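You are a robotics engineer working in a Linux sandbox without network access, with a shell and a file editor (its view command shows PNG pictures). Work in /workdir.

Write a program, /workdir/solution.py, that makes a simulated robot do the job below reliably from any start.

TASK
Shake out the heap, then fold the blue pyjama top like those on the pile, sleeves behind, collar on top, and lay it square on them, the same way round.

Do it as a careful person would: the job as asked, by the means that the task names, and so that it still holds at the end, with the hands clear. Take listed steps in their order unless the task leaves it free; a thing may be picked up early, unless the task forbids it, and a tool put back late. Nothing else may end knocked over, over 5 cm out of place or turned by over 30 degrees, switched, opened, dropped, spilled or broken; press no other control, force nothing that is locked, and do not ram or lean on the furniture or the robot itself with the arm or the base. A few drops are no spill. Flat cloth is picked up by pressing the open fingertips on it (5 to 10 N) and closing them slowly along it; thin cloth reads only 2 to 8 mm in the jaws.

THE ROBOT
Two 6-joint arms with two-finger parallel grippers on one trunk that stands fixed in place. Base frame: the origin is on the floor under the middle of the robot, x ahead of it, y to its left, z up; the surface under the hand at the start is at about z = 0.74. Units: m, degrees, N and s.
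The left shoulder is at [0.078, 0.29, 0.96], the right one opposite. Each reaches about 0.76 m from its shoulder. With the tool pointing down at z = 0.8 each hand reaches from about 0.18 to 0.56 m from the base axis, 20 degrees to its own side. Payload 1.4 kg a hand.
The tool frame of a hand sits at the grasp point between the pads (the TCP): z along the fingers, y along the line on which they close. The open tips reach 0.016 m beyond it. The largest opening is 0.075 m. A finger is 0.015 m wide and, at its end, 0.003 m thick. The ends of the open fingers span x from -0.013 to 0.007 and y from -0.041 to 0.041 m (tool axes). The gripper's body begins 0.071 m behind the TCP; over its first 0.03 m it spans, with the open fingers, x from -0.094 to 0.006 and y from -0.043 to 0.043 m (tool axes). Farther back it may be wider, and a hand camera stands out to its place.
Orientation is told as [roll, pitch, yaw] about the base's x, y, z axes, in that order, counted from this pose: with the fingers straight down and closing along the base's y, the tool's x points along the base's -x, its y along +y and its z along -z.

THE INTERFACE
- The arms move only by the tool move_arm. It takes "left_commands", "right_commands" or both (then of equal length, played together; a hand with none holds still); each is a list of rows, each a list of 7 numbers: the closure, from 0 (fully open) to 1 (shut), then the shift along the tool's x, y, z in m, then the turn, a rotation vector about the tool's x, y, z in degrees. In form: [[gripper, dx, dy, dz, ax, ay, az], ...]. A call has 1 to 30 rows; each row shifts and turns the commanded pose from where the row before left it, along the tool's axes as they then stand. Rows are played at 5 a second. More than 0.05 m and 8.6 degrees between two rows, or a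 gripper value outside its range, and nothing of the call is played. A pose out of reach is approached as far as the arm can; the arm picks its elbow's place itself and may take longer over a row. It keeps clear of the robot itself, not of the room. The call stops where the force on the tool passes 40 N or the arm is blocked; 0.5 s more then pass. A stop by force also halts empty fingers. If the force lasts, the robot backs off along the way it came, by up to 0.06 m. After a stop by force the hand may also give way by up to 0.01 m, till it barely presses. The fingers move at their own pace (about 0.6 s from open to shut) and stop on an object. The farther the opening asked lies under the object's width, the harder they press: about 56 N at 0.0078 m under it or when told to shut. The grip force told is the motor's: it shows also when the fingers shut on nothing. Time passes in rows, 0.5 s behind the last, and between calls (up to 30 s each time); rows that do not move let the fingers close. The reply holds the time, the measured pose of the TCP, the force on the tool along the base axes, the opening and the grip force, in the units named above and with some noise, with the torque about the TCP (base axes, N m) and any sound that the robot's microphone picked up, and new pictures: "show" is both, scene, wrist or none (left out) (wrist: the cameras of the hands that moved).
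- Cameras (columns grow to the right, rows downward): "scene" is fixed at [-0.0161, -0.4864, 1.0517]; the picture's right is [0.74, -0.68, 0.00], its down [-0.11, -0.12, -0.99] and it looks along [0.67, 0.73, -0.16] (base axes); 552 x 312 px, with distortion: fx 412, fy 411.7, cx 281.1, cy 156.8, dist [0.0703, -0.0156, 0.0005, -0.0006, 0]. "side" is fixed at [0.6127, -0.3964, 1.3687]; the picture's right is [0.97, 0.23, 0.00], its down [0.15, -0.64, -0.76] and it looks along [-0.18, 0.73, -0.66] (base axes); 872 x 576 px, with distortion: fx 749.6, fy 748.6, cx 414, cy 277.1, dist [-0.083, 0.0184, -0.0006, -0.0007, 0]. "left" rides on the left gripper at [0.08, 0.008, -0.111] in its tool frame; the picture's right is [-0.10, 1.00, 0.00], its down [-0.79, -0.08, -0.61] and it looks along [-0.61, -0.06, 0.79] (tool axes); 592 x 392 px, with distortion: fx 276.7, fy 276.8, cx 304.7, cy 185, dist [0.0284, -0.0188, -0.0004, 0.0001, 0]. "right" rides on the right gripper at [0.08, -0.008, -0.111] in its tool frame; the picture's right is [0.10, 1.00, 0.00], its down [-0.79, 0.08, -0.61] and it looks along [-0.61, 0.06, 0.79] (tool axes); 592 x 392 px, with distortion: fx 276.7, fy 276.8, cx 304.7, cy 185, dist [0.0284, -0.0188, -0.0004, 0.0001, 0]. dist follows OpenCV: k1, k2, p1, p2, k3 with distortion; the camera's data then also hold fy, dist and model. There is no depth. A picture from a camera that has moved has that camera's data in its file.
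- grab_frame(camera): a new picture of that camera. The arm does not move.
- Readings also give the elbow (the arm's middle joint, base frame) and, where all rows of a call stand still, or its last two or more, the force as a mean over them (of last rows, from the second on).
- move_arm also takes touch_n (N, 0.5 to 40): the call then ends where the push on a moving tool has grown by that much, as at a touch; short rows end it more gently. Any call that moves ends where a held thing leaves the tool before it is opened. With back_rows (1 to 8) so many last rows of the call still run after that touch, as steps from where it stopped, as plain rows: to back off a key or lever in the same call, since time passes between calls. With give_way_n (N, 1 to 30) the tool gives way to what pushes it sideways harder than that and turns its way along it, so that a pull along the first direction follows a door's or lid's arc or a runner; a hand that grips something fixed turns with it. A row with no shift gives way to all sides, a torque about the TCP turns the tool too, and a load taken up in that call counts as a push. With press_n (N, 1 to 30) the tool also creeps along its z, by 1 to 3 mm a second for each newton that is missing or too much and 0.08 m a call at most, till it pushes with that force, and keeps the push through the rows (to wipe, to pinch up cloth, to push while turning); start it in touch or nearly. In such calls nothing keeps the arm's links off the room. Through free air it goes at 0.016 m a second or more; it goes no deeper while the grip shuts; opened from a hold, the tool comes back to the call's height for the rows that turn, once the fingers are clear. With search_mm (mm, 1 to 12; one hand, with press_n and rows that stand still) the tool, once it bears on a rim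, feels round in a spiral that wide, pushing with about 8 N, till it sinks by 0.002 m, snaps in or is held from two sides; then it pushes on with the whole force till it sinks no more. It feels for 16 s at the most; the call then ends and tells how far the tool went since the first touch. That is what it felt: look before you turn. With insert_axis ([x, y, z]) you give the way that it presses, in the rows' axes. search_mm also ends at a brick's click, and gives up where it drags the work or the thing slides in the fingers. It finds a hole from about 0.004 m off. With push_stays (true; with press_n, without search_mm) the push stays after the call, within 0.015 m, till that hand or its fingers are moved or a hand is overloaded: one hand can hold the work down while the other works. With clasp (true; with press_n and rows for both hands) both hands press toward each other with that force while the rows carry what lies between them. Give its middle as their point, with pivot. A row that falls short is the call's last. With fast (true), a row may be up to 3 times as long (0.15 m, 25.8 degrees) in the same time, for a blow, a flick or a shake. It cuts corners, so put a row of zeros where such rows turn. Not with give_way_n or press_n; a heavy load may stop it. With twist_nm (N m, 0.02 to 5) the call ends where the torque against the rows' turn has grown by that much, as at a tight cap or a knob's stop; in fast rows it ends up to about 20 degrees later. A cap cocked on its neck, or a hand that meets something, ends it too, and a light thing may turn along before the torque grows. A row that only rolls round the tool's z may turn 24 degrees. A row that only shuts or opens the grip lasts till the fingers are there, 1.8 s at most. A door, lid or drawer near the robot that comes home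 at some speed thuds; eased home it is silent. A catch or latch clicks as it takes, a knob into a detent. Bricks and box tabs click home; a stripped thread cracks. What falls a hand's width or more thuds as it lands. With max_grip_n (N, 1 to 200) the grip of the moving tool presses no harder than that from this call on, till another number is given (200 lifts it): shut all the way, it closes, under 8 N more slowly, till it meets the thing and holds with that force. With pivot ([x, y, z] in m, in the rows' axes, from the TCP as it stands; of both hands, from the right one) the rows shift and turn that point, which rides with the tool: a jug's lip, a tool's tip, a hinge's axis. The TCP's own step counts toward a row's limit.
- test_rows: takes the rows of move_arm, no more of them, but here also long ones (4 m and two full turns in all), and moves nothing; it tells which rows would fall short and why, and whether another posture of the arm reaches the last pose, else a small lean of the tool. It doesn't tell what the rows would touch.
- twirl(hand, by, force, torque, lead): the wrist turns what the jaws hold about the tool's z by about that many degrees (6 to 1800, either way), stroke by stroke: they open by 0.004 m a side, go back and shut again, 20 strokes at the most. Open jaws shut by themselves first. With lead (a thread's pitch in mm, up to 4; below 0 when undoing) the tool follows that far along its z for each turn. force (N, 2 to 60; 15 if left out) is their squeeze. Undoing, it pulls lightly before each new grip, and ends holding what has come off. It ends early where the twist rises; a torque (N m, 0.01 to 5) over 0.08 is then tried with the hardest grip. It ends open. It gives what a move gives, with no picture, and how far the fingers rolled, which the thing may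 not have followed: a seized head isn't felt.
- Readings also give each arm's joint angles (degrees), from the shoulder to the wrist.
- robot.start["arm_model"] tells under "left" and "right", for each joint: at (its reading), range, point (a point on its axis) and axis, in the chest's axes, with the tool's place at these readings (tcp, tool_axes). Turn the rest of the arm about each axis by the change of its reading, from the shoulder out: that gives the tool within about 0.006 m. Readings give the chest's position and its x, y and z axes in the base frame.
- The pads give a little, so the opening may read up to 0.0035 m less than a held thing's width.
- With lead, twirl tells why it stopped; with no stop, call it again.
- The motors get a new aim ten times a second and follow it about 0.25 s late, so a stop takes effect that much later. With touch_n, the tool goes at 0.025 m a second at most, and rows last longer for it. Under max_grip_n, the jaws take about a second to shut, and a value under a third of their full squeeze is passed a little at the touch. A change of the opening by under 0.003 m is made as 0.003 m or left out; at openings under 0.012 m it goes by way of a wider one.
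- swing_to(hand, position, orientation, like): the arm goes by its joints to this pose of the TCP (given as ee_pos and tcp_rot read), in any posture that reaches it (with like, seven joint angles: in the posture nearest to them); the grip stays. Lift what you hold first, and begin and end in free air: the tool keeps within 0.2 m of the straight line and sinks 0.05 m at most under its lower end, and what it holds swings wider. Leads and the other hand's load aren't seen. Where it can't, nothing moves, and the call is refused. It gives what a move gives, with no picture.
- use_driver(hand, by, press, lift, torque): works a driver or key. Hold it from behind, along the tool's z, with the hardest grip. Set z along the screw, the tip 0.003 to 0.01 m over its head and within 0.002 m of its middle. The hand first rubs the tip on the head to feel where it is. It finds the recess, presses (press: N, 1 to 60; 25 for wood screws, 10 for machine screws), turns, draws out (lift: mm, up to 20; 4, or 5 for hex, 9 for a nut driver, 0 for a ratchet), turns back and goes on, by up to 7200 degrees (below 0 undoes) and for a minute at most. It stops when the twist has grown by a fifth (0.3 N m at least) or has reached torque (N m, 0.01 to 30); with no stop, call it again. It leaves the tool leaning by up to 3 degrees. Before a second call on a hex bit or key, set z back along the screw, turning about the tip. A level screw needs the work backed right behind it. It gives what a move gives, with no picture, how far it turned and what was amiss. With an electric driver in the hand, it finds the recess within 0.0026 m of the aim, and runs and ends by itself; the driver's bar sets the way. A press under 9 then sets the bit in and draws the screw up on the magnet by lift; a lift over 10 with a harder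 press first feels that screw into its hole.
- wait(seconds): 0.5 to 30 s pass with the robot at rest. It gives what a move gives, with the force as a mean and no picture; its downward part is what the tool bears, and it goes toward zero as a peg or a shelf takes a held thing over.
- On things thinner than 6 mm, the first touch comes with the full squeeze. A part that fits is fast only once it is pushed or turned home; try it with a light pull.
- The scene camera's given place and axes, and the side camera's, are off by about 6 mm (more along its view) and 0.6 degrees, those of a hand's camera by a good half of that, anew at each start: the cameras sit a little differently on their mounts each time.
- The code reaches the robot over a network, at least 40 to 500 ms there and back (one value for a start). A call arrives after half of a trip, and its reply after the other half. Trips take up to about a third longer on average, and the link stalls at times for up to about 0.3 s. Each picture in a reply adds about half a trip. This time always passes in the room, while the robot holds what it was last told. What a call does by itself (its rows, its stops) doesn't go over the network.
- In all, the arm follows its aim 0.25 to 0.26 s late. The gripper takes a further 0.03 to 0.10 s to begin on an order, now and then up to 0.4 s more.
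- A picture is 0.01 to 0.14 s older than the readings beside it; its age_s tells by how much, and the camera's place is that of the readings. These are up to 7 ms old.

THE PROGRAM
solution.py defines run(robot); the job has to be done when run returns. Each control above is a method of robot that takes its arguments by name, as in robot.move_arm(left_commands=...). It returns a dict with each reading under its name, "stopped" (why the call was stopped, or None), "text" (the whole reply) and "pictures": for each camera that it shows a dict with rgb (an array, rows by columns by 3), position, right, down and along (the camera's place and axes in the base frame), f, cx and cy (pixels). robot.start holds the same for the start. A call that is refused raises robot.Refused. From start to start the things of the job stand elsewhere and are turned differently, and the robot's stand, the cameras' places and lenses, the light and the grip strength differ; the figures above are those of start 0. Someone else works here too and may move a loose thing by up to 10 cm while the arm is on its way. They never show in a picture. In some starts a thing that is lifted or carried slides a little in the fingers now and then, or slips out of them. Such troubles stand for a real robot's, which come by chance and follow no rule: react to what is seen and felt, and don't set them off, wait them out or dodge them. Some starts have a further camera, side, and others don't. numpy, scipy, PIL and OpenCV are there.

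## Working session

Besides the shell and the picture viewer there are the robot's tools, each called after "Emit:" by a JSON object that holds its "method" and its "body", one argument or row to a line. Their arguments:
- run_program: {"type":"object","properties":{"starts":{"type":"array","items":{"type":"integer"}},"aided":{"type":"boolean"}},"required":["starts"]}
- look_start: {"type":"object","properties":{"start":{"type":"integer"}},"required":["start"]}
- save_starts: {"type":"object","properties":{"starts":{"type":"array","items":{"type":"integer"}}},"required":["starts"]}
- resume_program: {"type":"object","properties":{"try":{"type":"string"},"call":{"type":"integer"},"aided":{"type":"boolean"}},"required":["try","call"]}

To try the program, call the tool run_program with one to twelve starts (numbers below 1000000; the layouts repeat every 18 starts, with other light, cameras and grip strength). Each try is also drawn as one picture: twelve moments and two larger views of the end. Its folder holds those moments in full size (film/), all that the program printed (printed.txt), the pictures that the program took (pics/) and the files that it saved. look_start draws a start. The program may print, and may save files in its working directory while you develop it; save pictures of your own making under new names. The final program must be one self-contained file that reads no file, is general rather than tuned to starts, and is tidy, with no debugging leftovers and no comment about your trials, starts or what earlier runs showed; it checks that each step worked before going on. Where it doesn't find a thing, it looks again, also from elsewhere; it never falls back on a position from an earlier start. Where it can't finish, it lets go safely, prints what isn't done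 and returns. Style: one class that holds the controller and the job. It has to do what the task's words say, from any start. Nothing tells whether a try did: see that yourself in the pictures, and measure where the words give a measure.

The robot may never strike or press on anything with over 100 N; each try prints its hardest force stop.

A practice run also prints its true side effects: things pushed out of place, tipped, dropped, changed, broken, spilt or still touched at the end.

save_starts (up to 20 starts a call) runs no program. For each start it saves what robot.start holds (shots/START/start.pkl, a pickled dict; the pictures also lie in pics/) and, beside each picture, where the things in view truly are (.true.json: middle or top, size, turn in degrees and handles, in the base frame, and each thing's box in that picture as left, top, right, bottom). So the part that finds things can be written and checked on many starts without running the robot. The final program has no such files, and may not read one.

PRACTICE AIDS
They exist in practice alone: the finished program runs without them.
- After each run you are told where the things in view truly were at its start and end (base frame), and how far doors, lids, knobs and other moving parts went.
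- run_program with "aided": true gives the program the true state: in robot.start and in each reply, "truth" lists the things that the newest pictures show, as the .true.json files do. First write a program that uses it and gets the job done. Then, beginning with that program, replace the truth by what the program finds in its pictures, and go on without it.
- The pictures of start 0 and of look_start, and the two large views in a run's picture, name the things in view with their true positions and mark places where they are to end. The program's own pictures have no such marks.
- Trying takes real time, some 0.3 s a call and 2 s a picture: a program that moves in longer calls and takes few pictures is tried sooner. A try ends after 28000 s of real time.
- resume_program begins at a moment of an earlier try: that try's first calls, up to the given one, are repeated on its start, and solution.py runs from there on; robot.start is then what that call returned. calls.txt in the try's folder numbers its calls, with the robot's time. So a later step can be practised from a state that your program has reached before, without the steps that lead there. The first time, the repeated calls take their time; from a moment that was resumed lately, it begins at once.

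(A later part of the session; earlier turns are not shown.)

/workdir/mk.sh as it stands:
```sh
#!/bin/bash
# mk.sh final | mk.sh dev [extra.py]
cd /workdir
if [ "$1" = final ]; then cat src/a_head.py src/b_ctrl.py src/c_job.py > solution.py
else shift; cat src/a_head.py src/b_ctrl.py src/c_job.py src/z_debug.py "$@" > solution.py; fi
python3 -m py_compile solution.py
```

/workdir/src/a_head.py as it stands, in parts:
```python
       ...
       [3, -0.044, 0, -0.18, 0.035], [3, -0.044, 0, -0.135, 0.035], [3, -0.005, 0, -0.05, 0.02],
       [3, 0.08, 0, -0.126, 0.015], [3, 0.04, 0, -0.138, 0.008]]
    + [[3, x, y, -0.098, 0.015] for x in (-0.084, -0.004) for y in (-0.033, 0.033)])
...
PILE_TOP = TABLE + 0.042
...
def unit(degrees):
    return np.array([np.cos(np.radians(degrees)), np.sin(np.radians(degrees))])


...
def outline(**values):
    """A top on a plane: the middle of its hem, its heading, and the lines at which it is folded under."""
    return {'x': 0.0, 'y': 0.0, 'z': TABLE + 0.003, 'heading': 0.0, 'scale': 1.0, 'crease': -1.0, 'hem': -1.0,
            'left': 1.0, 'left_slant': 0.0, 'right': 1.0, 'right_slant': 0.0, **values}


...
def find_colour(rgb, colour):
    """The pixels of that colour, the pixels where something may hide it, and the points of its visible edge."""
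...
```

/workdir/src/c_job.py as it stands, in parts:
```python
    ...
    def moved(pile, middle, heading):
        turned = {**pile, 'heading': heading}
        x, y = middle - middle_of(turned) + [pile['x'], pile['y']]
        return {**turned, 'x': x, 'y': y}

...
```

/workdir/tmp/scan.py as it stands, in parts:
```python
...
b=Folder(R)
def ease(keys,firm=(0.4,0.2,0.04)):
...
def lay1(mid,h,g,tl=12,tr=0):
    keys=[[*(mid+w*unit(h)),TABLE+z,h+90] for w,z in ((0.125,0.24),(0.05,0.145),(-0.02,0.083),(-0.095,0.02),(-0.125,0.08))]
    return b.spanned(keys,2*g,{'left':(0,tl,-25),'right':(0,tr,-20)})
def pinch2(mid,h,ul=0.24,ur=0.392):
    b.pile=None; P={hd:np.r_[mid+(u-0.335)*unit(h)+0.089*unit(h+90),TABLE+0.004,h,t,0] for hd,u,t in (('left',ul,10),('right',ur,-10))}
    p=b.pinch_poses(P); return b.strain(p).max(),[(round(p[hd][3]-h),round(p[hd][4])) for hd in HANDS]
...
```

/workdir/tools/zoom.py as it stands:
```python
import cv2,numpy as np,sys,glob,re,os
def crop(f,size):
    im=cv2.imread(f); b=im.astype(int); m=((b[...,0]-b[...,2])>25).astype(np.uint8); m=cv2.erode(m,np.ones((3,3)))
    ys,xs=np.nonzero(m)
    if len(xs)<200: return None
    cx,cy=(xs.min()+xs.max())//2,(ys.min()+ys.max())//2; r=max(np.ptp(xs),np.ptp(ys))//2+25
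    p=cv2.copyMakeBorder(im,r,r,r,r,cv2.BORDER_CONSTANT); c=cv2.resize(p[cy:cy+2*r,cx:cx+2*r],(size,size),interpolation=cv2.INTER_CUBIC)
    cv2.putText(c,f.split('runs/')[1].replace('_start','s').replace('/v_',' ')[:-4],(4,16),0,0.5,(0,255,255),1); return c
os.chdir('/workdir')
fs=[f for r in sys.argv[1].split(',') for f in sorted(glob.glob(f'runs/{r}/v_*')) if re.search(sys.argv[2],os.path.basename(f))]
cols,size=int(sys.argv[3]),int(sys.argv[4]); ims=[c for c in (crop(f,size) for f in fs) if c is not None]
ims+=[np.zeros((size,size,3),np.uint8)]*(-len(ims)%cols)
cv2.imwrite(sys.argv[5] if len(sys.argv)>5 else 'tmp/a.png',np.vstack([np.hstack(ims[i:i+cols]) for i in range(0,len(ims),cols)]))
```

```bash
cd /workdir && cat > tmp/scan2.py <<'P'
from scan import *
def sfold(mid,h,tl=24,tr=-10,ul=0.24,ur=0.392):
    K=((0.12,0.335),(-0.04,0.215),(-0.089,0.178),(0.03,0.05),(0.076,0.024),(0.106,0.12))
    return {hd:[[*(mid+(u-0.335)*unit(h)+l*unit(h+90)),PILE_TOP+z,h,t,ln] for l,z in K] for hd,u,t,ln in (('left',ul,tl,-30),('right',ur,tr,-10))}
b.wall=0.66
if __name__=='__main__':
  for h in (-15,-25,-35,-45,-55):
    for y in (-0.27,-0.31):
        for x in (0.36,0.40,0.44):
            b.wall=max(0.64,x+0.22); mid=np.array([x,y]); b.pile=b.moved(outline(crease=0.233,left=.089,right=.089),mid,h); K=sfold(mid,h); c,s,a=ease(K); a[:,[0,3]]-=h
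            print(h,x,y,'cost',c.round(),'str',s.round().max(),'top',a[0].round(),'turn',a[2].round(),'end',a[4].round(),flush=True)
P
cd tmp; python3 scan2.py
```

```text
-15 0.36 -0.27 cost [76.  9.  6.  0.  1.  1.] str 0.0 top [  0.  24. -41.   8.  30.   6.] turn [ -2.  17. -50.   0.  -2.  -2.] end [ -0.  21. -36.   0. -11.  -3.]
-15 0.4 -0.27 cost [79. 13.  6.  3.  5.  5.] str 0.0 top [ -0.  24. -36.   7.  32.  13.] turn [  0.  24. -46.  -1.   1.  12.] end [  0.  25. -43.   0.   0.  -1.]
-15 0.44 -0.27 cost [46. 23. 12.  8. 18. 10.] str 0.0 top [  0.  24. -43.  -1.  23.  37.] turn [  0.  23. -52.   1.   7.  -6.] end [  0.  25. -60.   2.  10. -15.]
-15 0.36 -0.31 cost [44. 10. 11.  0.  1.  0.] str 0.0 top [  0.  24. -37.   1.  23.  20.] turn [ -4.  16. -72.   1.  -2. -13.] end [ -0.  21. -36.   0. -11.  -3.]
-15 0.4 -0.31 cost [75. 15. 15.  6.  5. 10.] str 0.0 top [ -0.  25. -43.   6.  31.  10.] turn [ -6.  24. -63.   0.   2.  -8.] end [  0.  25. -43.   0.   1.  -1.]
-15 0.44 -0.31 cost [102.  27.  16.   6.  17.  15.] str 0.0 top [  0.  24. -50.   8.  38.  11.] turn [ -1.  24. -64.   5.   6. -21.] end [  0.  27. -57.   2.   9. -13.]
-25 0.36 -0.27 cost [50.  4.  2.  0.  0.  0.] str 0.0 top [  0.  24. -37.   7.  22.  22.] turn [ -0.  24. -38.  -0.  -6.  11.] end [  0.  25. -32.  -0. -10.  -4.]
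-25 0.4 -0.27 cost [47.  9.  4.  2. 21.  5.] str 0.0 top [  0.  26. -43.   1.  23.  26.] turn [  0.  26. -41.   0.  -0.  -0.] end [  1.  35. -54.   3.   9. -16.]
-25 0.44 -0.27 cost [49. 23.  7. 11. 35. 23.] str 0.0 top [  7.  32. -39. -13.   4.  46.] turn [  1.  28. -44.  -1.   1.  11.] end [  0.  26. -68.   3.  17. -23.]
-25 0.36 -0.31 cost [82. 10.  5.  0.  0.  1.] str 1.0 top [ -0.  25. -43.   9.  32.   4.] turn [ -3.  24. -50.   0.  -2.  -6.] end [  0.  25. -32.  -0. -10.  -4.]
-25 0.4 -0.31 cost [55. 12.  7.  3.  5.  9.] str 0.0 top [  0.  27. -48.   1.  26.  23.] turn [ -1.  31. -47.  -0.   0.   5.] end [  0.  25. -41.  -0.   1.   4.]
-25 0.44 -0.31 cost [40. 18. 12.  6. 18. 16.] str 0.0 top [  0.  43. -35.  -3.  11.  48.] turn [  1.  32. -52.  -1.   4.   9.] end [  0.  25. -50.   1.  10.  -3.]
-35 0.36 -0.27 cost [133.   7.   1.   0.   0.   1.] str 0.0 top [  0.  27. -46.  20.  32.   7.] turn [  0.  27. -31.  -0.  -7.   2.] end [  0.  24. -33.  -0. -10.  -3.]
-35 0.4 -0.27 cost [11.  6.  4. 22.  4.  9.] str 0.0 top [  1.  31. -49.  -1.  -1.  47.] turn [  0.  31. -32.  -0.  -4.   3.] end [  0.  27. -39.  -0.  -1.   6.]
-35 0.44 -0.27 cost [48. 35.  3.  1. 41. 31.] str 1.0 top [ 11.  27. -56. -11.   1.  46.] turn [  0.  25. -48.  -0.  -6.  20.] end [ -0.  23. -63.   5.  20. -16.]
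-35 0.36 -0.31 cost [20.  9.  3.  0.  0.  1.] str 0.0 top [  1.  27. -53.  -0.  10.  33.] turn [  0.  28. -42.   0.  -4.  -4.] end [  0.  24. -33.  -0. -10.  -3.]
-35 0.4 -0.31 cost [90. 13.  9.  0.  4. 34.] str 0.0 top [  1.  32. -54.   8.  33.  15.] turn [  1.  33. -41.   0.   1.  -6.] end [  0.  27. -37.  -0.  -1.   7.]
-35 0.44 -0.31 cost [43. 23.  5.  2.  8. 50.] str 0.0 top [  5.  35. -56.  -0.  17.  41.] turn [  0.  26. -60.  -1.  -3.  24.] end [  0.  24. -20.  -6.  -8.  26.]
-45 0.36 -0.27 cost [131.   2.   0.   0.   0.   0.] str 2.0 top [  2.  34. -51.  18.  31.  11.] turn [  0.  24. -33.  -0.  -9.   2.] end [  0.  25. -32.   0. -11.  -4.]
-45 0.4 -0.27 cost [43.  3.  2.  0.  1. 33.] str 0.0 top [  6.  40. -45.   4.  13.  35.] turn [  0.  27. -37.  -0.  -5.  -0.] end [  0.  24. -30.  -0.  -9.  13.]
-45 0.44 -0.27 cost [28. 14.  2.  1.  2. 36.] str 1.0 top [  4.  44. -53.  -2.  -2.  51.] turn [  0.  26. -50.  -0.  -8.  13.] end [  0.  24. -36.  -0.  -8.  22.]
-45 0.36 -0.31 cost [51.  5.  3.  0.  0.  0.] str 1.0 top [  1.  27. -72.   8.  20.  23.] turn [  1.  30. -37.   0.  -5.  -4.] end [  0.  25. -32.   0. -11.  -4.]
-45 0.4 -0.31 cost [25.  9.  5.  0.  3. 48.] str 1.0 top [  1.  27. -82.   1.  10.  37.] turn [  1.  33. -40.  -0.  -4.   1.] end [ -0.  24. -21.  -3. -12.  14.]
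-45 0.44 -0.31 cost [37. 12. 23.  2.  4. 66.] str 0.0 top [  4.  44. -61.   0.   7.  48.] turn [  1.  45. -24.   0.   0.   1.] end [  1.  28. -29.  -0. -12.  33.]
-55 0.36 -0.27 cost [120.   2.   0.   0.   0.   1.] str 1.0 top [  2.  32. -80.  19.  26.  18.] turn [  0.  25. -33.  -0.  -9.  -2.] end [  0.  25. -33.   0. -11.  -6.]
-55 0.4 -0.27 cost [35.  2.  1.  0.  1. 56.] str 4.0 top [  4.  47. -60.   3.   2.  40.] turn [  1.  28. -36.  -0.  -7.  -1.] end [  0.  25. -29.  -2.  -9.   7.]
-55 0.44 -0.27 cost [73.  8.  2.  2. 38. 53.] str 0.0 top [ 11.  49. -57.   9.   4.  49.] turn [  1.  28. -54.  -0.  -9.   6.] end [  2.  29. -17. -10. -32.  28.]
-55 0.36 -0.31 cost [129.   3.   1.   0.   0.   2.] str 0.0 top [  2.  33. -82.  18.  31.  12.] turn [  0.  26. -48.  -0.  -9.   1.] end [  0.  24. -34.   0. -11.  -6.]
-55 0.4 -0.31 cost [50.  4.  2.  1.  2.  8.] str 0.0 top [  2.  32. -93.   8.  16.  33.] turn [  1.  27. -59.  -0.  -9.   5.] end [  1.  30. -23.  -0. -10.   9.]
-55 0.44 -0.31 cost [105.  10.   7.   6.  15.  17.] str 0.0 top [  5.  46. -83.  20.  -4.  74.] turn [  2.  35. -51.  -0.  -6.   6.] end [  3.  35. -24.  -6. -18.  19.]
```

```bash
cd /workdir && sed -i 's/\[3, 0.08, 0, -0.126, 0.015\], \[3, 0.04, 0, -0.138, 0.008\]/[3, 0.08, 0, -0.126, 0.004], [3, 0.04, 0, -0.138, 0]/' src/a_head.py && ./mk.sh final && cat > tmp/scan3.py <<'P'
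from scan import *
def sfold(mid,h,tl=24,tr=-4,ul=0.24,ur=0.392,ll=-50,lr=0):
    K=((0.09,0.29),(-0.04,0.215),(-0.089,0.178),(0.03,0.05),(0.076,0.024),(0.106,0.10))
    return {hd:[[*(mid+(u-0.335)*unit(h)+l*unit(h+90)),PILE_TOP+z,h,t,ln] for l,z in K] for hd,u,t,ln in (('left',ul,tl,ll),('right',ur,tr,lr))}
for h in (-5,-15,-25):
    for y in (-0.27,-0.30):
        for x in (0.36,0.40,0.44,0.48):
            b.wall=max(0.64,x+0.21); mid=np.array([x,y]); b.pile=b.moved(outline(crease=0.233,left=.089,right=.089),mid,h); K=sfold(mid,h); c,s,a=ease(K); a[:,[0,3]]-=h
            print(h,x,y,'cost',c.round(),'str',s.round().max(),'top',a[0].round(),'turn',a[2].round(),'end',a[4].round(),flush=True)
b.wall=0.64
for h in (-80,-75,-70,-65):
  for x in (0.40,0.41,0.42):
    for y in (0,0.03):
        b.pile=None; mid=np.array([x,y]); c,s,a=ease(lay1(mid,h,0.14)); ps,pp=pinch2(mid,h); print(h,x,y,c.round(),a[0].round(),a[3].round(),a[4].round(),round(ps),pp)
P
cd tmp; python3 scan3.py
```

```text
-5 0.36 -0.27 cost [12.  4.  2.  0.  1.  0.] str 0.0 top [ -0.  24. -53.  -1.  13.  23.] turn [ -1.  22. -75.  -0.  -0.   4.] end [  0.  22. -31.   0.  -4.   3.]
-5 0.4 -0.27 cost [30.  7.  4.  0.  0.  0.] str 0.0 top [  0.  24. -48.   3.  23.   7.] turn [ -2.  18. -60.   0.   3.  -5.] end [  0.  24. -50.  -0.  -3.   0.]
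-5 0.44 -0.27 cost [28. 15.  8.  3.  4.  4.] str 0.0 top [  0.  24. -50.  -1.  22.  22.] turn [ -3.  27. -64.   0.   8.  -7.] end [  0.  24. -50.   0.   6.  -0.]
-5 0.48 -0.27 cost [23. 23. 14.  4.  4.  5.] str 0.0 top [  0.  24. -50.  -3.  17.  47.] turn [ -0.  23. -61.   1.  14. -14.] end [  0.  24. -50.  -0.   6.  -1.]
-5 0.36 -0.3 cost [12.  6.  4.  0.  1.  0.] str 0.0 top [  0.  24. -50.  -2.  12.  28.] turn [ -0.  25. -93.   0.  -2. -15.] end [  0.  22. -31.   0.  -4.   3.]
-5 0.4 -0.3 cost [30.  7.  4.  0.  0.  0.] str 0.0 top [  0.  24. -51.   3.  23.   5.] turn [ -1.  19. -78.   1.   2. -12.] end [  0.  24. -50.  -0.  -3.   0.]
-5 0.44 -0.3 cost [29. 12.  8.  3.  4.  5.] str 1.0 top [  0.  23. -44.  -1.  22.  19.] turn [ -1.  18. -69.   1.   7. -16.] end [  0.  24. -50.  -0.   6.   8.]
-5 0.48 -0.3 cost [48. 24. 13.  4.  5.  4.] str 0.0 top [  0.  24. -50.  -1.  30.  18.] turn [ -1.  21. -75.   2.  12. -30.] end [  0.  24. -50.   2.   7.  -8.]
-15 0.36 -0.27 cost [27.  2.  0.  0.  0.  0.] str 0.0 top [  0.  24. -50.   6.  20.   8.] turn [  0.  24. -52.  -0.  -2.   1.] end [  0.  24. -50.   0.  -4.   0.]
-15 0.4 -0.27 cost [16.  5.  1.  0.  0.  1.] str 0.0 top [  0.  24. -50.  -0.  16.  21.] turn [ -0.  24. -50.  -0.   1.   4.] end [  0.  24. -50.  -0.  -1.   3.]
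-15 0.44 -0.27 cost [25. 13.  4.  2.  5. 12.] str 0.0 top [  0.  24. -50.  -1.  20.  24.] turn [  0.  24. -51.  -0.   5.  12.] end [  0.  24. -50.  -0.   7.   9.]
-15 0.48 -0.27 cost [19. 18. 10.  5.  8.  5.] str 0.0 top [  0.  24. -50.  -3.  15.  44.] turn [  0.  26. -56.   1.  12.  -2.] end [  0.  24. -56.   0.  10.  -4.]
-15 0.36 -0.3 cost [25.  4.  1.  0.  0.  0.] str 0.0 top [  0.  24. -45.   3.  20.   5.] turn [ -1.  22. -65.  -0.  -1.   4.] end [  0.  24. -50.   0.  -4.   0.]
-15 0.4 -0.3 cost [25.  6.  2.  0.  0.  1.] str 0.0 top [  0.  24. -50.   2.  21.  12.] turn [ -0.  23. -54.  -0.   2.   0.] end [  0.  24. -50.  -0.  -1.   4.]
-15 0.44 -0.3 cost [22. 13.  5.  1.  5. 14.] str 0.0 top [  0.  24. -50.  -1.  19.  27.] turn [  1.  27. -57.   0.   7.  -0.] end [  0.  24. -50.  -0.   7.   9.]
-15 0.48 -0.3 cost [31. 20. 11.  2. 13.  5.] str 0.0 top [  0.  24. -50.  -2.  23.  33.] turn [  0.  26. -66.  -1.  12.  10.] end [  0.  24. -56.   1.  13. -15.]
-25 0.36 -0.27 cost [24.  1.  0.  0.  0.  0.] str 0.0 top [  0.  24. -50.   6.  18.  12.] turn [  0.  24. -50.   0.  -4.   0.] end [  0.  24. -50.   0.  -4.   0.]
-25 0.4 -0.27 cost [44.  3.  0.  0.  0. 10.] str 1.0 top [  0.  24. -50.  10.  23.  10.] turn [  0.  24. -50.  -0.  -2.   6.] end [  0.  24. -50.  -0.  -2.  10.]
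-25 0.44 -0.27 cost [23.  6.  2.  1.  9. 29.] str 0.0 top [  0.  24. -50.   2.  19.  26.] turn [  0.  24. -50.   0.   3.   5.] end [ -0.  23. -42.  -0.  11.   3.]
-25 0.48 -0.27 cost [17.  7.  8.  4. 11.  5.] str 1.0 top [  0.  26. -53.  -2.  13.  42.] turn [  1.  26. -54.   2.   9.   2.] end [ -0.  24. -60.   0.  13.  -1.]
-25 0.36 -0.3 cost [19.  1.  0.  0.  0.  0.] str 0.0 top [  0.  24. -50.   2.  17.  12.] turn [  0.  24. -50.  -0.  -3.   0.] end [  0.  24. -50.   0.  -4.   0.]
-25 0.4 -0.3 cost [34.  4.  1.  0.  0.  4.] str 0.0 top [  0.  24. -50.   7.  21.  12.] turn [  0.  24. -51.  -0.  -0.   8.] end [  0.  24. -50.  -0.  -2.  10.]
-25 0.44 -0.3 cost [32. 13.  4.  1.  2. 12.] str 1.0 top [  0.  24. -51.   2.  23.  20.] turn [  0.  27. -55.   0.   5.  -2.] end [  0.  24. -50.  -0.  -1.  30.]
-25 0.48 -0.3 cost [28. 16. 10.  1. 22.  7.] str 1.0 top [  1.  28. -55.  -2.  20.  34.] turn [  1.  29. -60.   2.  10.  -4.] end [ -0.  24. -62.   2.  19. -16.]
-80 0.4 0 [1. 0. 0. 0. 0.] [ 10.  12. -52.  10.   1.  -9.] [ 10.  12. -25.  10.  -0. -19.] [ 10.  12. -24.  10.  -0. -12.] 0 [(0, 18), (0, -10)]
-80 0.4 0.03 [1. 0. 0. 0. 0.] [ 10.  13. -48.  10.   1.  -6.] [ 10.  12. -25.  10.   0. -15.] [ 10.  12. -18.  10.  -0.  -4.] 0 [(0, 18), (0, -10)]
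-80 0.41 0 [2. 1. 0. 0. 0.] [ 11.  16. -51.  10.   1.  -9.] [ 10.  12. -25.  10.   0. -20.] [ 10.  12. -24.  10.  -0. -11.] 0 [(0, 18), (0, -10)]
-80 0.41 0.03 [2. 2. 0. 0. 1.] [ 11.  17. -46.  10.   2.  -7.] [ 10.  12. -26.  10.  -1.  -9.] [ 10.  13. -15.  10.  -1.   2.] 0 [(0, 18), (0, -10)]
-80 0.42 0 [4. 2. 1. 0. 1.] [ 11.  21. -49.  10.   1.  -8.] [ 10.  14. -27.  10.   0. -20.] [ 10.  15. -19.  11.  -2.  -9.] 0 [(0, 18), (-8, -12)]
-80 0.42 0.03 [5. 4. 1. 1. 1.] [ 11.  21. -44.  10.   1.  -5.] [ 10.  15. -28.  10.  -2.  -9.] [ 10.  13. -28.   9.   4.  -5.] 0 [(0, 18), (-8, -12)]
-75 0.4 0 [1. 0. 0. 0. 0.] [ 15.  13. -48.  15.   1. -12.] [ 15.  12. -25.  15.  -0. -18.] [ 15.  12. -25.  15.   0. -15.] 0 [(0, 18), (0, -10)]
-75 0.4 0.03 [1. 0. 0. 0. 0.] [ 15.  14. -44.  15.   1.  -7.] [ 15.  12. -25.  15.  -1. -19.] [ 15.  12. -25.  15.  -0.  -9.] 0 [(0, 18), (0, -10)]
-75 0.41 0 [2. 1. 0. 0. 0.] [ 16.  17. -47.  15.   1. -11.] [ 15.  12. -25.  15.  -0. -19.] [ 15.  12. -25.  15.   0. -15.] 0 [(0, 18), (-8, -12)]
-75 0.41 0.03 [3. 0. 0. 0. 0.] [ 16.  19. -42.  15.   1.  -8.] [ 15.  12. -25.  15.  -0. -18.] [ 15.  12. -25.  15.   0.  -9.] 0 [(0, 18), (-8, -12)]
-75 0.42 0 [5. 2. 0. 0. 0.] [ 16.  22. -45.  15.   1. -11.] [ 15.  12. -25.  15.   0. -20.] [ 15.  12. -25.  15.   0. -14.] 0 [(0, 10), (-16, -16)]
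-75 0.42 0.03 [6. 3. 0. 0. 0.] [ 16.  23. -41.  15.   1.  -7.] [ 15.  12. -25.  15.   0. -17.] [ 15.  12. -25.  15.   0.  -7.] 4 [(0, 18), (-12, -12)]
-70 0.4 0 [1. 0. 0. 0. 0.] [ 20.  14. -45.  20.   1. -15.] [ 20.  12. -25.  20.  -0. -18.] [ 20.  12. -25.  20.   0. -19.] 0 [(0, 18), (-8, -12)]
-70 0.4 0.03 [1. 0. 0. 0. 0.] [ 20.  15. -41.  20.   1. -10.] [ 20.  12. -25.  20.  -0. -18.] [ 20.  12. -25.  20.   0. -13.] 0 [(0, 18), (-8, -12)]
-70 0.41 0 [2. 0. 0. 0. 0.] [ 21.  18. -43.  20.   1. -15.] [ 20.  12. -25.  20.  -0. -18.] [ 20.  12. -25.  20.   0. -19.] 0 [(0, 18), (-16, -12)]
-70 0.41 0.03 [3. 0. 0. 0. 0.] [ 21.  19. -40.  20.   1.  -9.] [ 20.  12. -25.  20.  -0. -18.] [ 20.  12. -25.  20.   0. -13.] 0 [(0, 18), (-16, -12)]
-70 0.42 0 [6. 2. 0. 0. 0.] [ 22.  23. -43.  20.   1. -15.] [ 20.  12. -25.  20.  -0. -20.] [ 20.  12. -25.  20.   0. -18.] 3 [(0, 14), (-20, -14)]
-70 0.42 0.03 [7. 0. 0. 0. 0.] [ 22.  24. -40.  20.   2.  -9.] [ 20.  12. -25.  20.  -0. -20.] [ 20.  12. -25.  20.   0. -12.] 3 [(0, 10), (-20, -36)]
-65 0.4 0 [1. 0. 0. 0. 0.] [ 25.  14. -42.  25.   0. -20.] [ 25.  12. -25.  25.  -0. -18.] [ 25.  12. -25.  25.   0. -20.] 1 [(0, 18), (-12, -12)]
-65 0.4 0.03 [1. 0. 0. 0. 0.] [ 25.  16. -38.  25.   1. -15.] [ 25.  12. -25.  25.  -0. -18.] [ 25.  12. -25.  25.   0. -18.] 0 [(0, 18), (-12, -12)]
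-65 0.41 0 [2. 0. 0. 0. 0.] [ 26.  19. -41.  25.   0. -20.] [ 25.  12. -25.  25.  -0. -18.] [ 25.  12. -25.  25.   0. -20.] 0 [(0, 18), (-20, -12)]
-65 0.41 0.03 [3. 0. 0. 0. 0.] [ 26.  20. -37.  25.   1. -14.] [ 25.  12. -25.  25.  -0. -18.] [ 25.  12. -25.  25.   0. -17.] 0 [(0, 18), (-20, -12)]
-65 0.42 0 [5. 0. 0. 0. 0.] [ 26.  23. -42.  25.   0. -19.] [ 25.  12. -25.  25.  -0. -19.] [ 25.  12. -25.  25.   0. -20.] 7 [(0, 10), (-28, -36)]
-65 0.42 0.03 [6. 0. 0. 0. 0.] [ 27.  23. -41.  25.   2. -13.] [ 25.  12. -25.  25.  -0. -19.] [ 25.  12. -25.  25.   0. -16.] 9 [(0, 10), (-24, -26)]
```

```bash
cd /workdir && sed -i 's/\[3, 0.08, 0, -0.126, 0.004\]/[3, 0.08, 0, -0.126, 0.008]/' src/a_head.py && python3 tools/zoom.py '013_start9' '04[0-9]_(carry_side|release|look)|050_laid_side' 5 384
```

```text
(no output)
```

View /workdir/tmp/a.png

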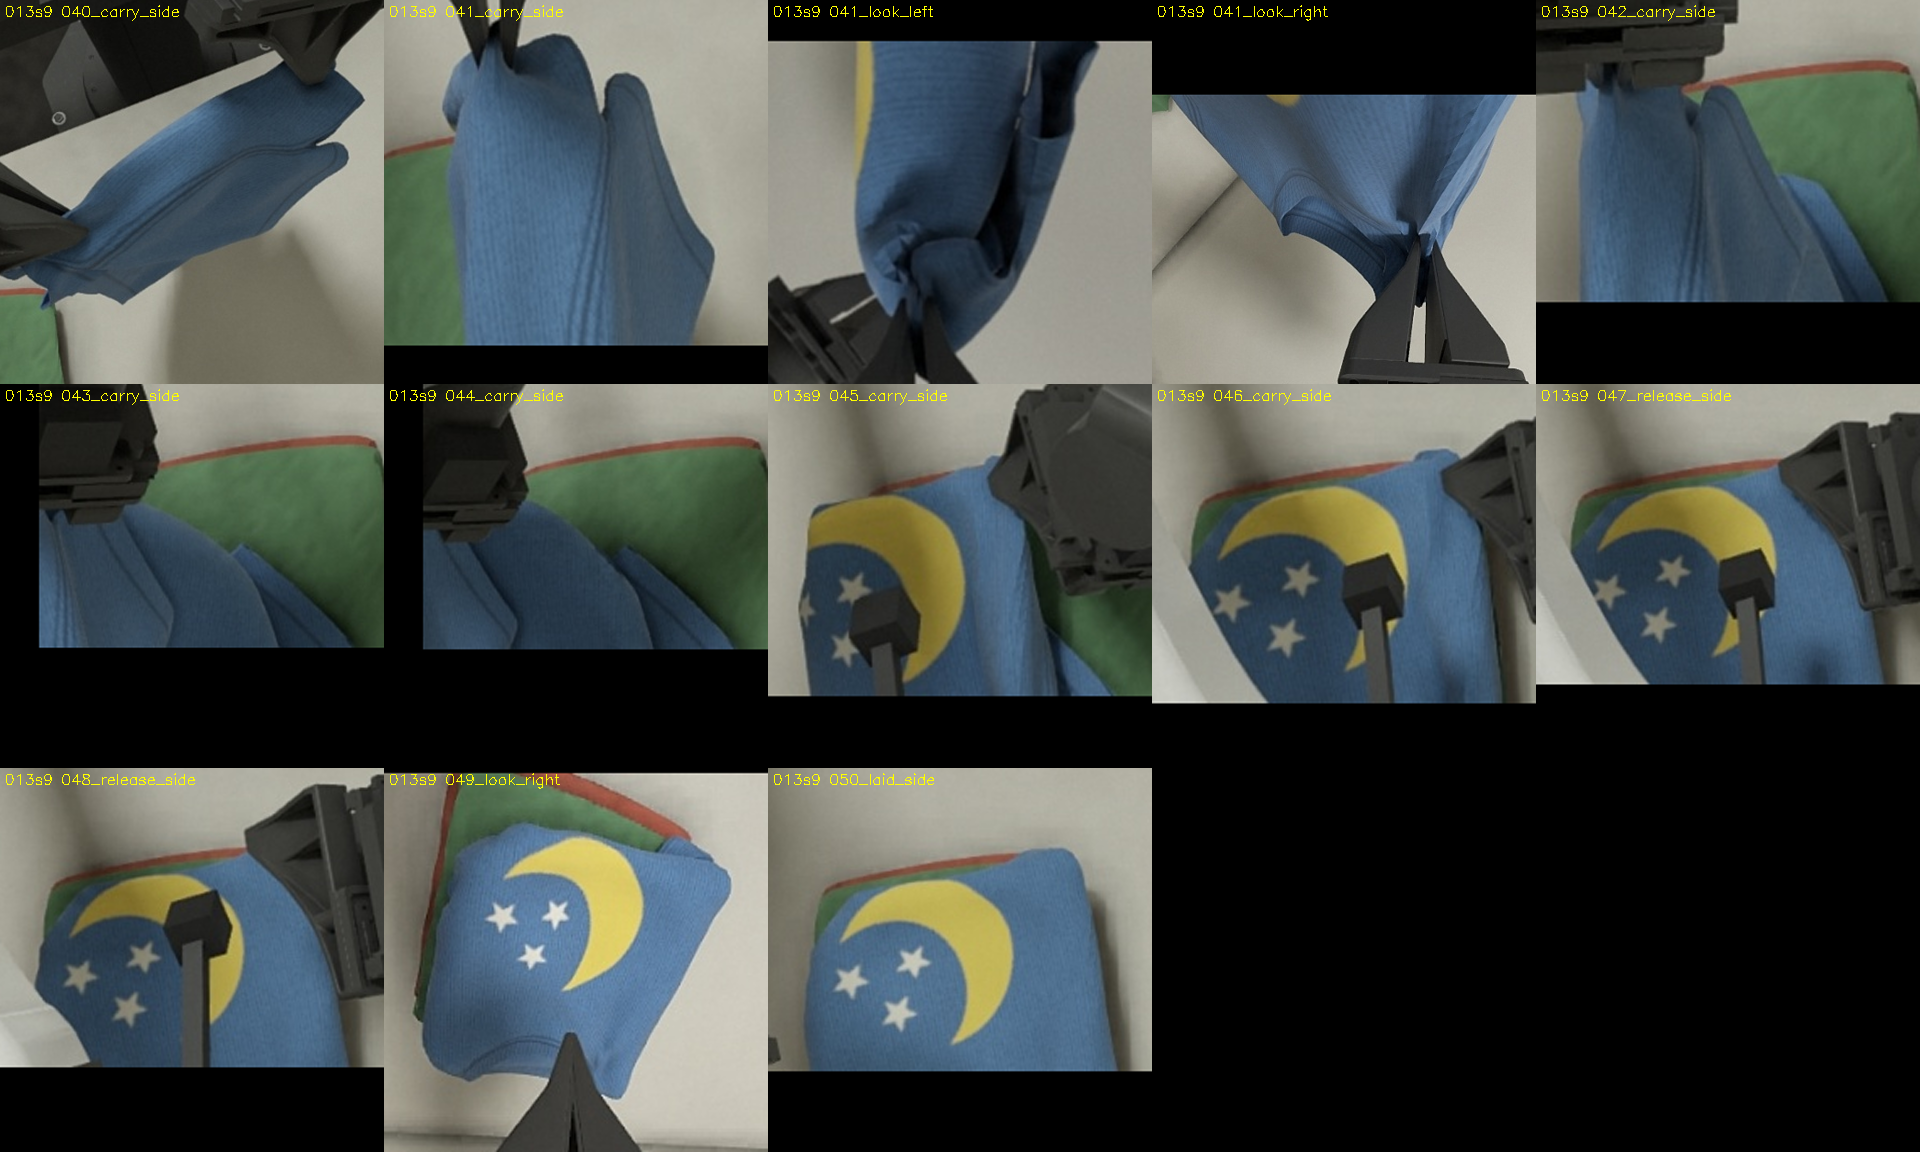

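```bash
cd /workdir && grep -A1 -h "SEE green" runs/013_start17/log.txt runs/013_start20/log.txt | cut -c1-200; grep -h "look_at" runs/013_start17/log.txt runs/013_start20/log.txt | cut -c1-170; python3 - <<'P'
import pickle,sys,cv2,numpy as np
sys.path.insert(0,'.'); import solution as S
ims=[]
for r in ('013_start17','013_start20'):
    L=pickle.load(open(f'runs/{r}/log.pkl','rb'))
    for i,e in enumerate(L):
        if e[0]=='locate' and e[2]=='green':
            v=L[i-1][2][0]; m,h,ed=S.find_colour(v['rgb'],'green'); im=v['rgb'][:,:,::-1].copy(); im[h]=im[h]*0.6+[0,0,60]
            for x,y in ed.astype(int): im[y,x]=(0,255,255)
            cv2.putText(im,f'{r} {e[1]}',(4,16),0,.5,(0,255,255)); ims.append(im)
ims=ims[:9]; ims+=[ims[0]*0]*(-len(ims)%3)
cv2.imwrite('tmp/a.png',np.vstack([np.hstack(ims[i:i+3]) for i in range(0,len(ims),3)]))
P
```

```text
  SEE green x=0.142 y=-0.201 z=0.777 heading=-33.484 scale=0.947 crease=0.233 left=0.089 right=0.089 seen=0.466 agrees=0.794 sticks_out=0.022 mid [ 0.411 -0.379]
  TRUE centre=[0.417, -0.326, 0.771] yaw=-123.0  neck seen [ 0.484 -0.428]
--
  SEE green x=0.120 y=-0.193 z=0.777 heading=-30.835 scale=1.008 crease=0.233 left=0.089 right=0.089 seen=0.779 agrees=0.742 sticks_out=0.009 mid [ 0.415 -0.369]
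  TRUE centre=[0.417, -0.326, 0.771] yaw=-123.0  neck seen [ 0.495 -0.417]
--
  SEE green x=0.130 y=-0.191 z=0.777 heading=-32.963 scale=1.032 crease=0.233 left=0.089 right=0.089 seen=0.775 agrees=0.678 sticks_out=0.028 mid [ 0.425 -0.383]
  TRUE centre=[0.417, -0.326, 0.771] yaw=-123.0  neck seen [ 0.505 -0.435]
--
  SEE green x=0.185 y=-0.470 z=0.777 heading=8.509 scale=0.940 crease=0.233 left=0.089 right=0.089 seen=0.578 agrees=0.959 sticks_out=0.010 mid [ 0.503 -0.423]
  TRUE centre=[0.511, -0.429, 0.771] yaw=-82.0  neck seen [ 0.589 -0.41 ]
--
  SEE green x=0.437 y=-0.157 z=0.777 heading=-81.868 scale=0.827 crease=0.233 left=0.089 right=0.089 seen=0.701 agrees=0.890 sticks_out=0.064 mid [ 0.477 -0.436]
  TRUE centre=[0.511, -0.429, 0.771] yaw=-82.0  neck seen [ 0.487 -0.512]
--
  SEE green x=0.827 y=-0.355 z=0.777 heading=-168.483 scale=0.980 crease=0.233 left=0.089 right=0.089 seen=0.902 agrees=0.918 sticks_out=0.009 mid [ 0.499 -0.422]
  TRUE centre=[0.511, -0.429, 0.771] yaw=-82.0  neck seen [ 0.41 -0.44]
--
  SEE green x=0.884 y=-0.826 z=0.777 heading=-203.199 scale=1.025 crease=0.233 left=0.089 right=0.089 seen=0.284 agrees=0.150 sticks_out=2.035 mid [ 0.562 -0.688]
  TRUE centre=[0.585, -0.644, 0.829] yaw=-86.0  neck seen [ 0.475 -0.651]
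--
  SEE green x=0.880 y=-0.672 z=0.777 heading=-175.067 scale=1.001 crease=0.233 left=0.089 right=0.089 seen=0.279 agrees=0.168 sticks_out=1.954 mid [ 0.539 -0.702]
  TRUE centre=[0.58, -0.581, 0.771] yaw=-87.0  neck seen [ 0.447 -0.71 ]
--
  SEE green x=0.878 y=-0.667 z=0.777 heading=-173.649 scale=1.008 crease=0.233 left=0.089 right=0.089 seen=0.275 agrees=0.168 sticks_out=1.941 mid [ 0.536 -0.705]
  TRUE centre=[0.58, -0.581, 0.771] yaw=-87.0  neck seen [ 0.443 -0.716]
#3 17s look_at_ n9 |l [0.312 0.122 1.026] [-27.   9.   0.] e[0. 0. 0.] F-1 w0.0 |r [ 0.325 -0.328  1.015] [-0. -1. -3.] e[0. 0. 0.] F-0 w0.0 STOP None [('right hand out o
#4 18s look_at_ n2 |l [0.299 0.099 1.031] [-29.   9.   0.] e[-1. -1.  1.] F-2 w0.0 |r [ 0.282 -0.381  1.004] [ 0. -1. -4.] e[-19.  -1.   4.] F2 w0.0
#5 21s look_at_ n6 |l [0.299 0.1   1.031] [-29.   9.  -0.] e[-1. -0.  1.] F2 w0.0 |r [ 0.284 -0.303  1.004] [-23.  -5.  -1.] e[-18.  -3.   4.] F-0 w0.0
#6 25s look_at_ n7 |l [0.298 0.101 1.03 ] [-29.   9.   0.] e[-2.  1. -0.] F2 w0.0 |r [ 0.294 -0.424  1.002] [14. -4. -3.] e[-8. -4.  2.] F-3 w0.0
#3 18s look_at_ n6 |l [0.299 0.097 1.031] [-28.   9.  -2.] e[-1. -3.  1.] F2 w0.0 |r [ 0.3   -0.379  1.001] [-0. -1. -1.] e[-1.  1.  1.] F0 w0.0
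#4 22s look_at_ n5 |l [0.294 0.101 1.03 ] [-30.   9.  -1.] e[-6.  1.  0.] F1 w0.0 |r [ 0.301 -0.303  0.999] [-23.  -1.   1.] e[-1. -3. -1.] F2 w0.0
#22 88s look_at_ n12 |l [0.301 0.099 1.024] [-29.   9.  -7.] e[ 1. -1. -6.] F2 w0.0 |r [ 0.382 -0.434  0.996] [-1.  3. -7.] e[-5.  2. -4.] F-2 w0.0
#32 138s look_at_ n46 STRAIN 241@((45), (22)) |l [0.3   0.098 1.025] [-29.   9.  -5.] e[0. 0. 0.] F0 w0.0 |r [ 0.563 -0.545  0.815] [-85.  35.  -3.] e[0. 0. 0.] F5 w0.3 S
#33 140s look_at_ n39 STRAIN 241@((38), (22)) |l [0.301 0.1   1.029] [-30.  10.  -5.] e[0. 0. 0.] F-2 w0.0 |r [ 0.567 -0.569  0.843] [-77.  46. -11.] e[0. 0. 0.] F16 w0.3
#34 142s look_at_ n38 STRAIN 241@((37), (22)) |l [0.3   0.099 1.029] [-30.  10.  -5.] e[0. 0. 0.] F2 w0.0 |r [ 0.589 -0.602  0.849] [-80.  50.  -4.] e[0. 0. 0.] F3 w0.0 S
#35 154s look_at_ n40 STRAIN 82@((39), (22)) |l [0.3   0.101 1.03 ] [-30.  10.  -1.] e[-0.  1. -0.] F-2 w0.0 |r [ 0.625 -0.665  0.991] [ 35. -13. -88.] e[ 0.  2. -9.] F-2
#36 159s look_at_ n40 STRAIN 323@((39), (22)) |l [0.3   0.101 1.03 ] [-30.  10.  -0.] e[0. 0. 0.] F1 w0.0 |r [ 0.624 -0.674  0.998] [ -4.  21. -89.] e[0. 0. 0.] F2 w0.0 S
#37 163s look_at_ n42 STRAIN 323@((41), (22)) |l [0.3  0.1  1.03] [-30.  10.  -0.] e[0. 0. 0.] F0 w0.0 |r [ 0.622 -0.675  0.997] [101. -83. -90.] e[0. 0. 0.] F0 w0.0 STOP
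#38 174s look_at_ n81 STRAIN 323@((80), (22)) |l [0.3  0.1  1.03] [-30.  10.  -0.] e[0. 0. 0.] F1 w0.0 |r [ 0.623 -0.675  0.997] [-13.  31. -90.] e[0. 0. 0.] F-0 w0.0 STO
```

View /workdir/tmp/a.png

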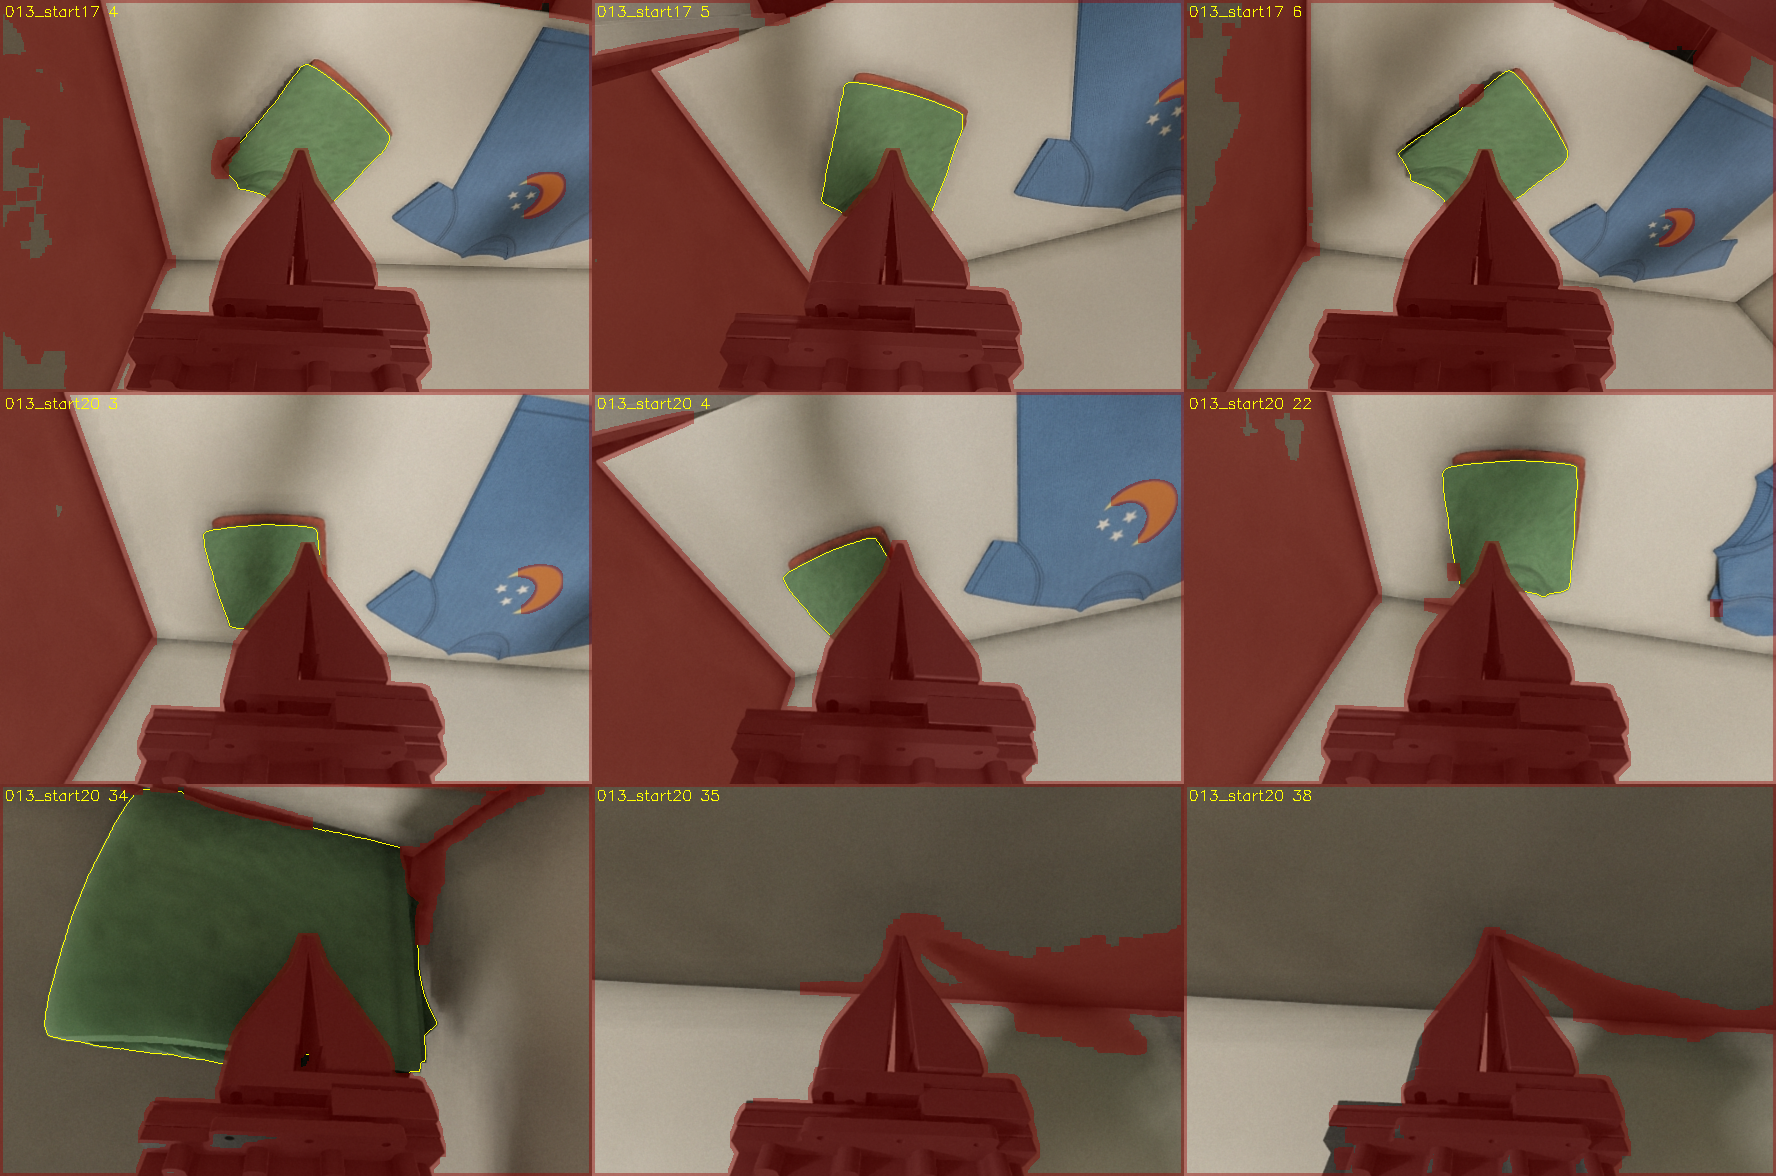

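```bash
cd /workdir && head -8 runs/013_start17/log.txt | cut -c1-250; for r in runs/013_start*; do echo $r $(grep -h "SEE blue" $r/log.txt | sed -n 2p | sed 's/.*mid//'); done; for r in runs/013_start*; do echo $r; grep -h -A1 "SEE green" $r/log.txt | grep -v '^--' | paste - - | sed -E 's/.*heading=([-0-9.]*) scale=([0-9.]*).*seen=([0-9.]*).*mid (\[[^]]*\]).*centre=(\[[^]]*\]) yaw=([-0-9.]*).*/\1 \2 \3 \4 | \5 \6/' | tail -3; done
```

```text
VARIANT {'pinch': {'press': 10}}
  SEE blue x=0.224 y=0.143 z=0.743 heading=-3.719 scale=0.997 seen=0.980 agrees=0.976 sticks_out=0.001 mid [0.448 0.128] [-4.2  1.2  2.1 -0.6  8.6 -1.9] [ 4.5  5.4  3.   0.6 -8.7  1.2]
  TRUE centre=[0.45, 0.125, 0.742] neck=[0.653, 0.121, 0.742] [[0.222, 0.295, 0.742], [0.216, -0.038, 0.742]] neck seen [0.656 0.115]
#1 4s look_ove n3 |l [0.255 0.29  0.989] [ 0. -2.  0.] e[ 2.  0. -1.] F1 w0.0 |r [ 0.258 -0.047  0.988] [ 0. -1.  1.] e[ 5.  3. -2.] F1 w0.0
#2 6s look_ove n4 |l [0.419 0.29  0.99 ] [ 1.  4. -0.] e[ 2.  0. -0.] F-2 w0.0 |r [ 0.442 -0.037  0.993] [ 0. 14. 10.] e[24. 13.  3.] F-5 w0.0
  SEE blue x=0.217 y=0.139 z=0.743 heading=-1.655 scale=1.007 agrees=0.991 sticks_out=0.002 mid [0.444 0.132] [-3.5  2.2  0.5  4.1  8.3 -4.9] [  4.4   5.8   1.1   2.5 -12.7   0.8]
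  TRUE centre=[0.45, 0.125, 0.742] neck=[0.653, 0.121, 0.742] [[0.222, 0.295, 0.742], [0.216, -0.038, 0.742]] neck seen [0.654 0.126]
#3 17s look_at_ n9 |l [0.312 0.122 1.026] [-27.   9.   0.] e[0. 0. 0.] F-1 w0.0 |r [ 0.325 -0.328  1.015] [-0. -1. -3.] e[0. 0. 0.] F-0 w0.0 STOP None [('right hand out of reach, approached as far as the arm can', 'row 8 (row 8: joint 4 at its end (1
runs/013_start10 [0.442 0.027] [ 0.2 2.4 -0.8 2.8 5.4 -3.2] [ 1.1 3. -0.6 -2.3 -5.9 -1.5]
runs/013_start1002 [0.413 0.015] [ 0.3 -5.6 0.4 -5.6 -4.1 -2.1] [ 0.1 0.7 -1.2 4. 3.9 -7.2]
runs/013_start13 [0.474 0.042] [ 1. -0.1 -1.8 0.3 0.7 -2.4] [-1.2 -1.5 -0. -2.3 -0.1 -5.5]
runs/013_start14 [ 0.467 -0.073] [-0.5 -0.6 -3.3 2.8 2.3 -6.7] [ 0.2 -0.2 0.4 -3.7 -2.5 -2.7]
runs/013_start17 [0.444 0.132] [-3.5 2.2 0.5 4.1 8.3 -4.9] [ 4.4 5.8 1.1 2.5 -12.7 0.8]
runs/013_start19 [ 0.417 -0.013] [-1.7 -1.6 1. 0.1 1. -7.3] [-0.8 1.9 0.6 -0.4 -1.1 -6.1]
runs/013_start20 [0.463 0.005] [-1.8 0.3 -1.6 0.2 0.4 -1.3] [-0.5 -2.5 3.6 -1.8 1.3 -3.9]
runs/013_start21 [0.419 0.045] [-0.4 -4.7 -1.1 -0.8 -4.1 -5.4] [ 2. -1.6 1.5 -0.6 4.1 1.7]
runs/013_start23 [ 0.448 -0.028] [ 2.5 -3.1 -1.3 -4.9 -0.4 -1.2] [-0.5 3.2 1.2 2.5 -0.3 -5.2]
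runs/013_start24 [0.409 0.084] [ 0.2 -2.9 -3. 0.5 -8. -0.2] [-3.3 -3.6 0.4 -3.5 9.6 -1.8]
runs/013_start7 [0.417 0.026] [-1.5 -0.6 -1.2 3.4 -6. 1.9] [-0.1 -3.9 -2.3 -5. 6.5 2.5]
runs/013_start9 [0.498 0.022] [ 0.4 -1.6 2.1 -2.5 3.5 -0.5] [ 0.8 0.2 2.2 -1.1 -3.6 -0.7]
runs/013_start10
-0.415 0.991 0.804 [ 0.405 -0.429] | [0.413, -0.403, 0.771] -92.0
-1.467 0.979 0.779 [ 0.404 -0.431] | [0.413, -0.403, 0.771] -92.0
-12.318 0.988 0.750 [ 0.411 -0.329] | [0.415, -0.312, 0.771] -102.0
runs/013_start1002
-8.434 1.000 0.824 [ 0.339 -0.505] | [0.338, -0.496, 0.771] -100.0
-10.086 0.975 0.828 [ 0.327 -0.507] | [0.338, -0.496, 0.771] -100.0
-8.467 0.979 0.877 [ 0.365 -0.349] | [0.368, -0.346, 0.771] -97.0
runs/013_start13
21.406 0.966 0.716 [ 0.457 -0.387] | [0.461, -0.388, 0.771] -70.0
20.221 0.979 0.809 [ 0.458 -0.385] | [0.461, -0.388, 0.771] -70.0
6.760 0.980 0.931 [ 0.451 -0.258] | [0.454, -0.261, 0.771] -84.0
runs/013_start14
-21.034 1.017 0.701 [ 0.458 -0.483] | [0.458, -0.477, 0.771] -110.0
-20.745 0.989 0.721 [ 0.456 -0.484] | [0.458, -0.477, 0.771] -110.0
-24.278 0.997 0.745 [ 0.474 -0.329] | [0.474, -0.327, 0.771] -113.0
runs/013_start17
-33.484 0.947 0.466 [ 0.411 -0.379] | [0.417, -0.326, 0.771] -123.0
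-30.835 1.008 0.779 [ 0.415 -0.369] | [0.417, -0.326, 0.771] -123.0
-32.963 1.032 0.775 [ 0.425 -0.383] | [0.417, -0.326, 0.771] -123.0
runs/013_start19
-20.161 0.985 0.858 [ 0.363 -0.423] | [0.366, -0.41, 0.771] -111.0
-21.431 0.978 0.755 [ 0.36  -0.423] | [0.366, -0.41, 0.771] -111.0
-16.403 0.983 0.760 [ 0.386 -0.348] | [0.388, -0.338, 0.771] -108.0
runs/013_start20
-203.199 1.025 0.284 [ 0.562 -0.688] | [0.585, -0.644, 0.829] -86.0
-175.067 1.001 0.279 [ 0.539 -0.702] | [0.58, -0.581, 0.771] -87.0
-173.649 1.008 0.275 [ 0.536 -0.705] | [0.58, -0.581, 0.771] -87.0
runs/013_start21
-8.275 0.995 0.765 [ 0.371 -0.396] | [0.365, -0.395, 0.771] -97.0
-6.536 0.999 0.662 [ 0.383 -0.338] | [0.377, -0.335, 0.771] -98.0
-6.773 0.995 0.824 [ 0.38  -0.338] | [0.377, -0.335, 0.771] -98.0
runs/013_start23
4.282 0.988 0.946 [ 0.438 -0.466] | [0.446, -0.448, 0.771] -86.0
3.195 0.981 0.897 [ 0.438 -0.469] | [0.446, -0.448, 0.771] -86.0
-7.023 0.987 0.779 [ 0.432 -0.324] | [0.434, -0.317, 0.771] -96.0
runs/013_start24
5.109 0.983 0.784 [ 0.325 -0.372] | [0.333, -0.392, 0.771] -86.0
5.512 0.971 0.902 [ 0.318 -0.373] | [0.333, -0.392, 0.771] -86.0
-0.961 0.976 0.804 [ 0.334 -0.312] | [0.347, -0.326, 0.771] -92.0
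runs/013_start7
9.593 0.983 0.922 [ 0.353 -0.397] | [0.349, -0.405, 0.771] -81.0
8.801 1.002 0.750 [ 0.348 -0.395] | [0.349, -0.405, 0.771] -81.0
-0.160 1.002 0.789 [ 0.364 -0.307] | [0.367, -0.313, 0.771] -90.0
runs/013_start9
3.445 0.979 0.725 [ 0.485 -0.411] | [0.49, -0.398, 0.771] -87.0
3.119 0.981 0.877 [ 0.487 -0.41 ] | [0.49, -0.398, 0.771] -87.0
-15.839 0.993 0.789 [ 0.493 -0.29 ] | [0.492, -0.285, 0.771] -105.0
```

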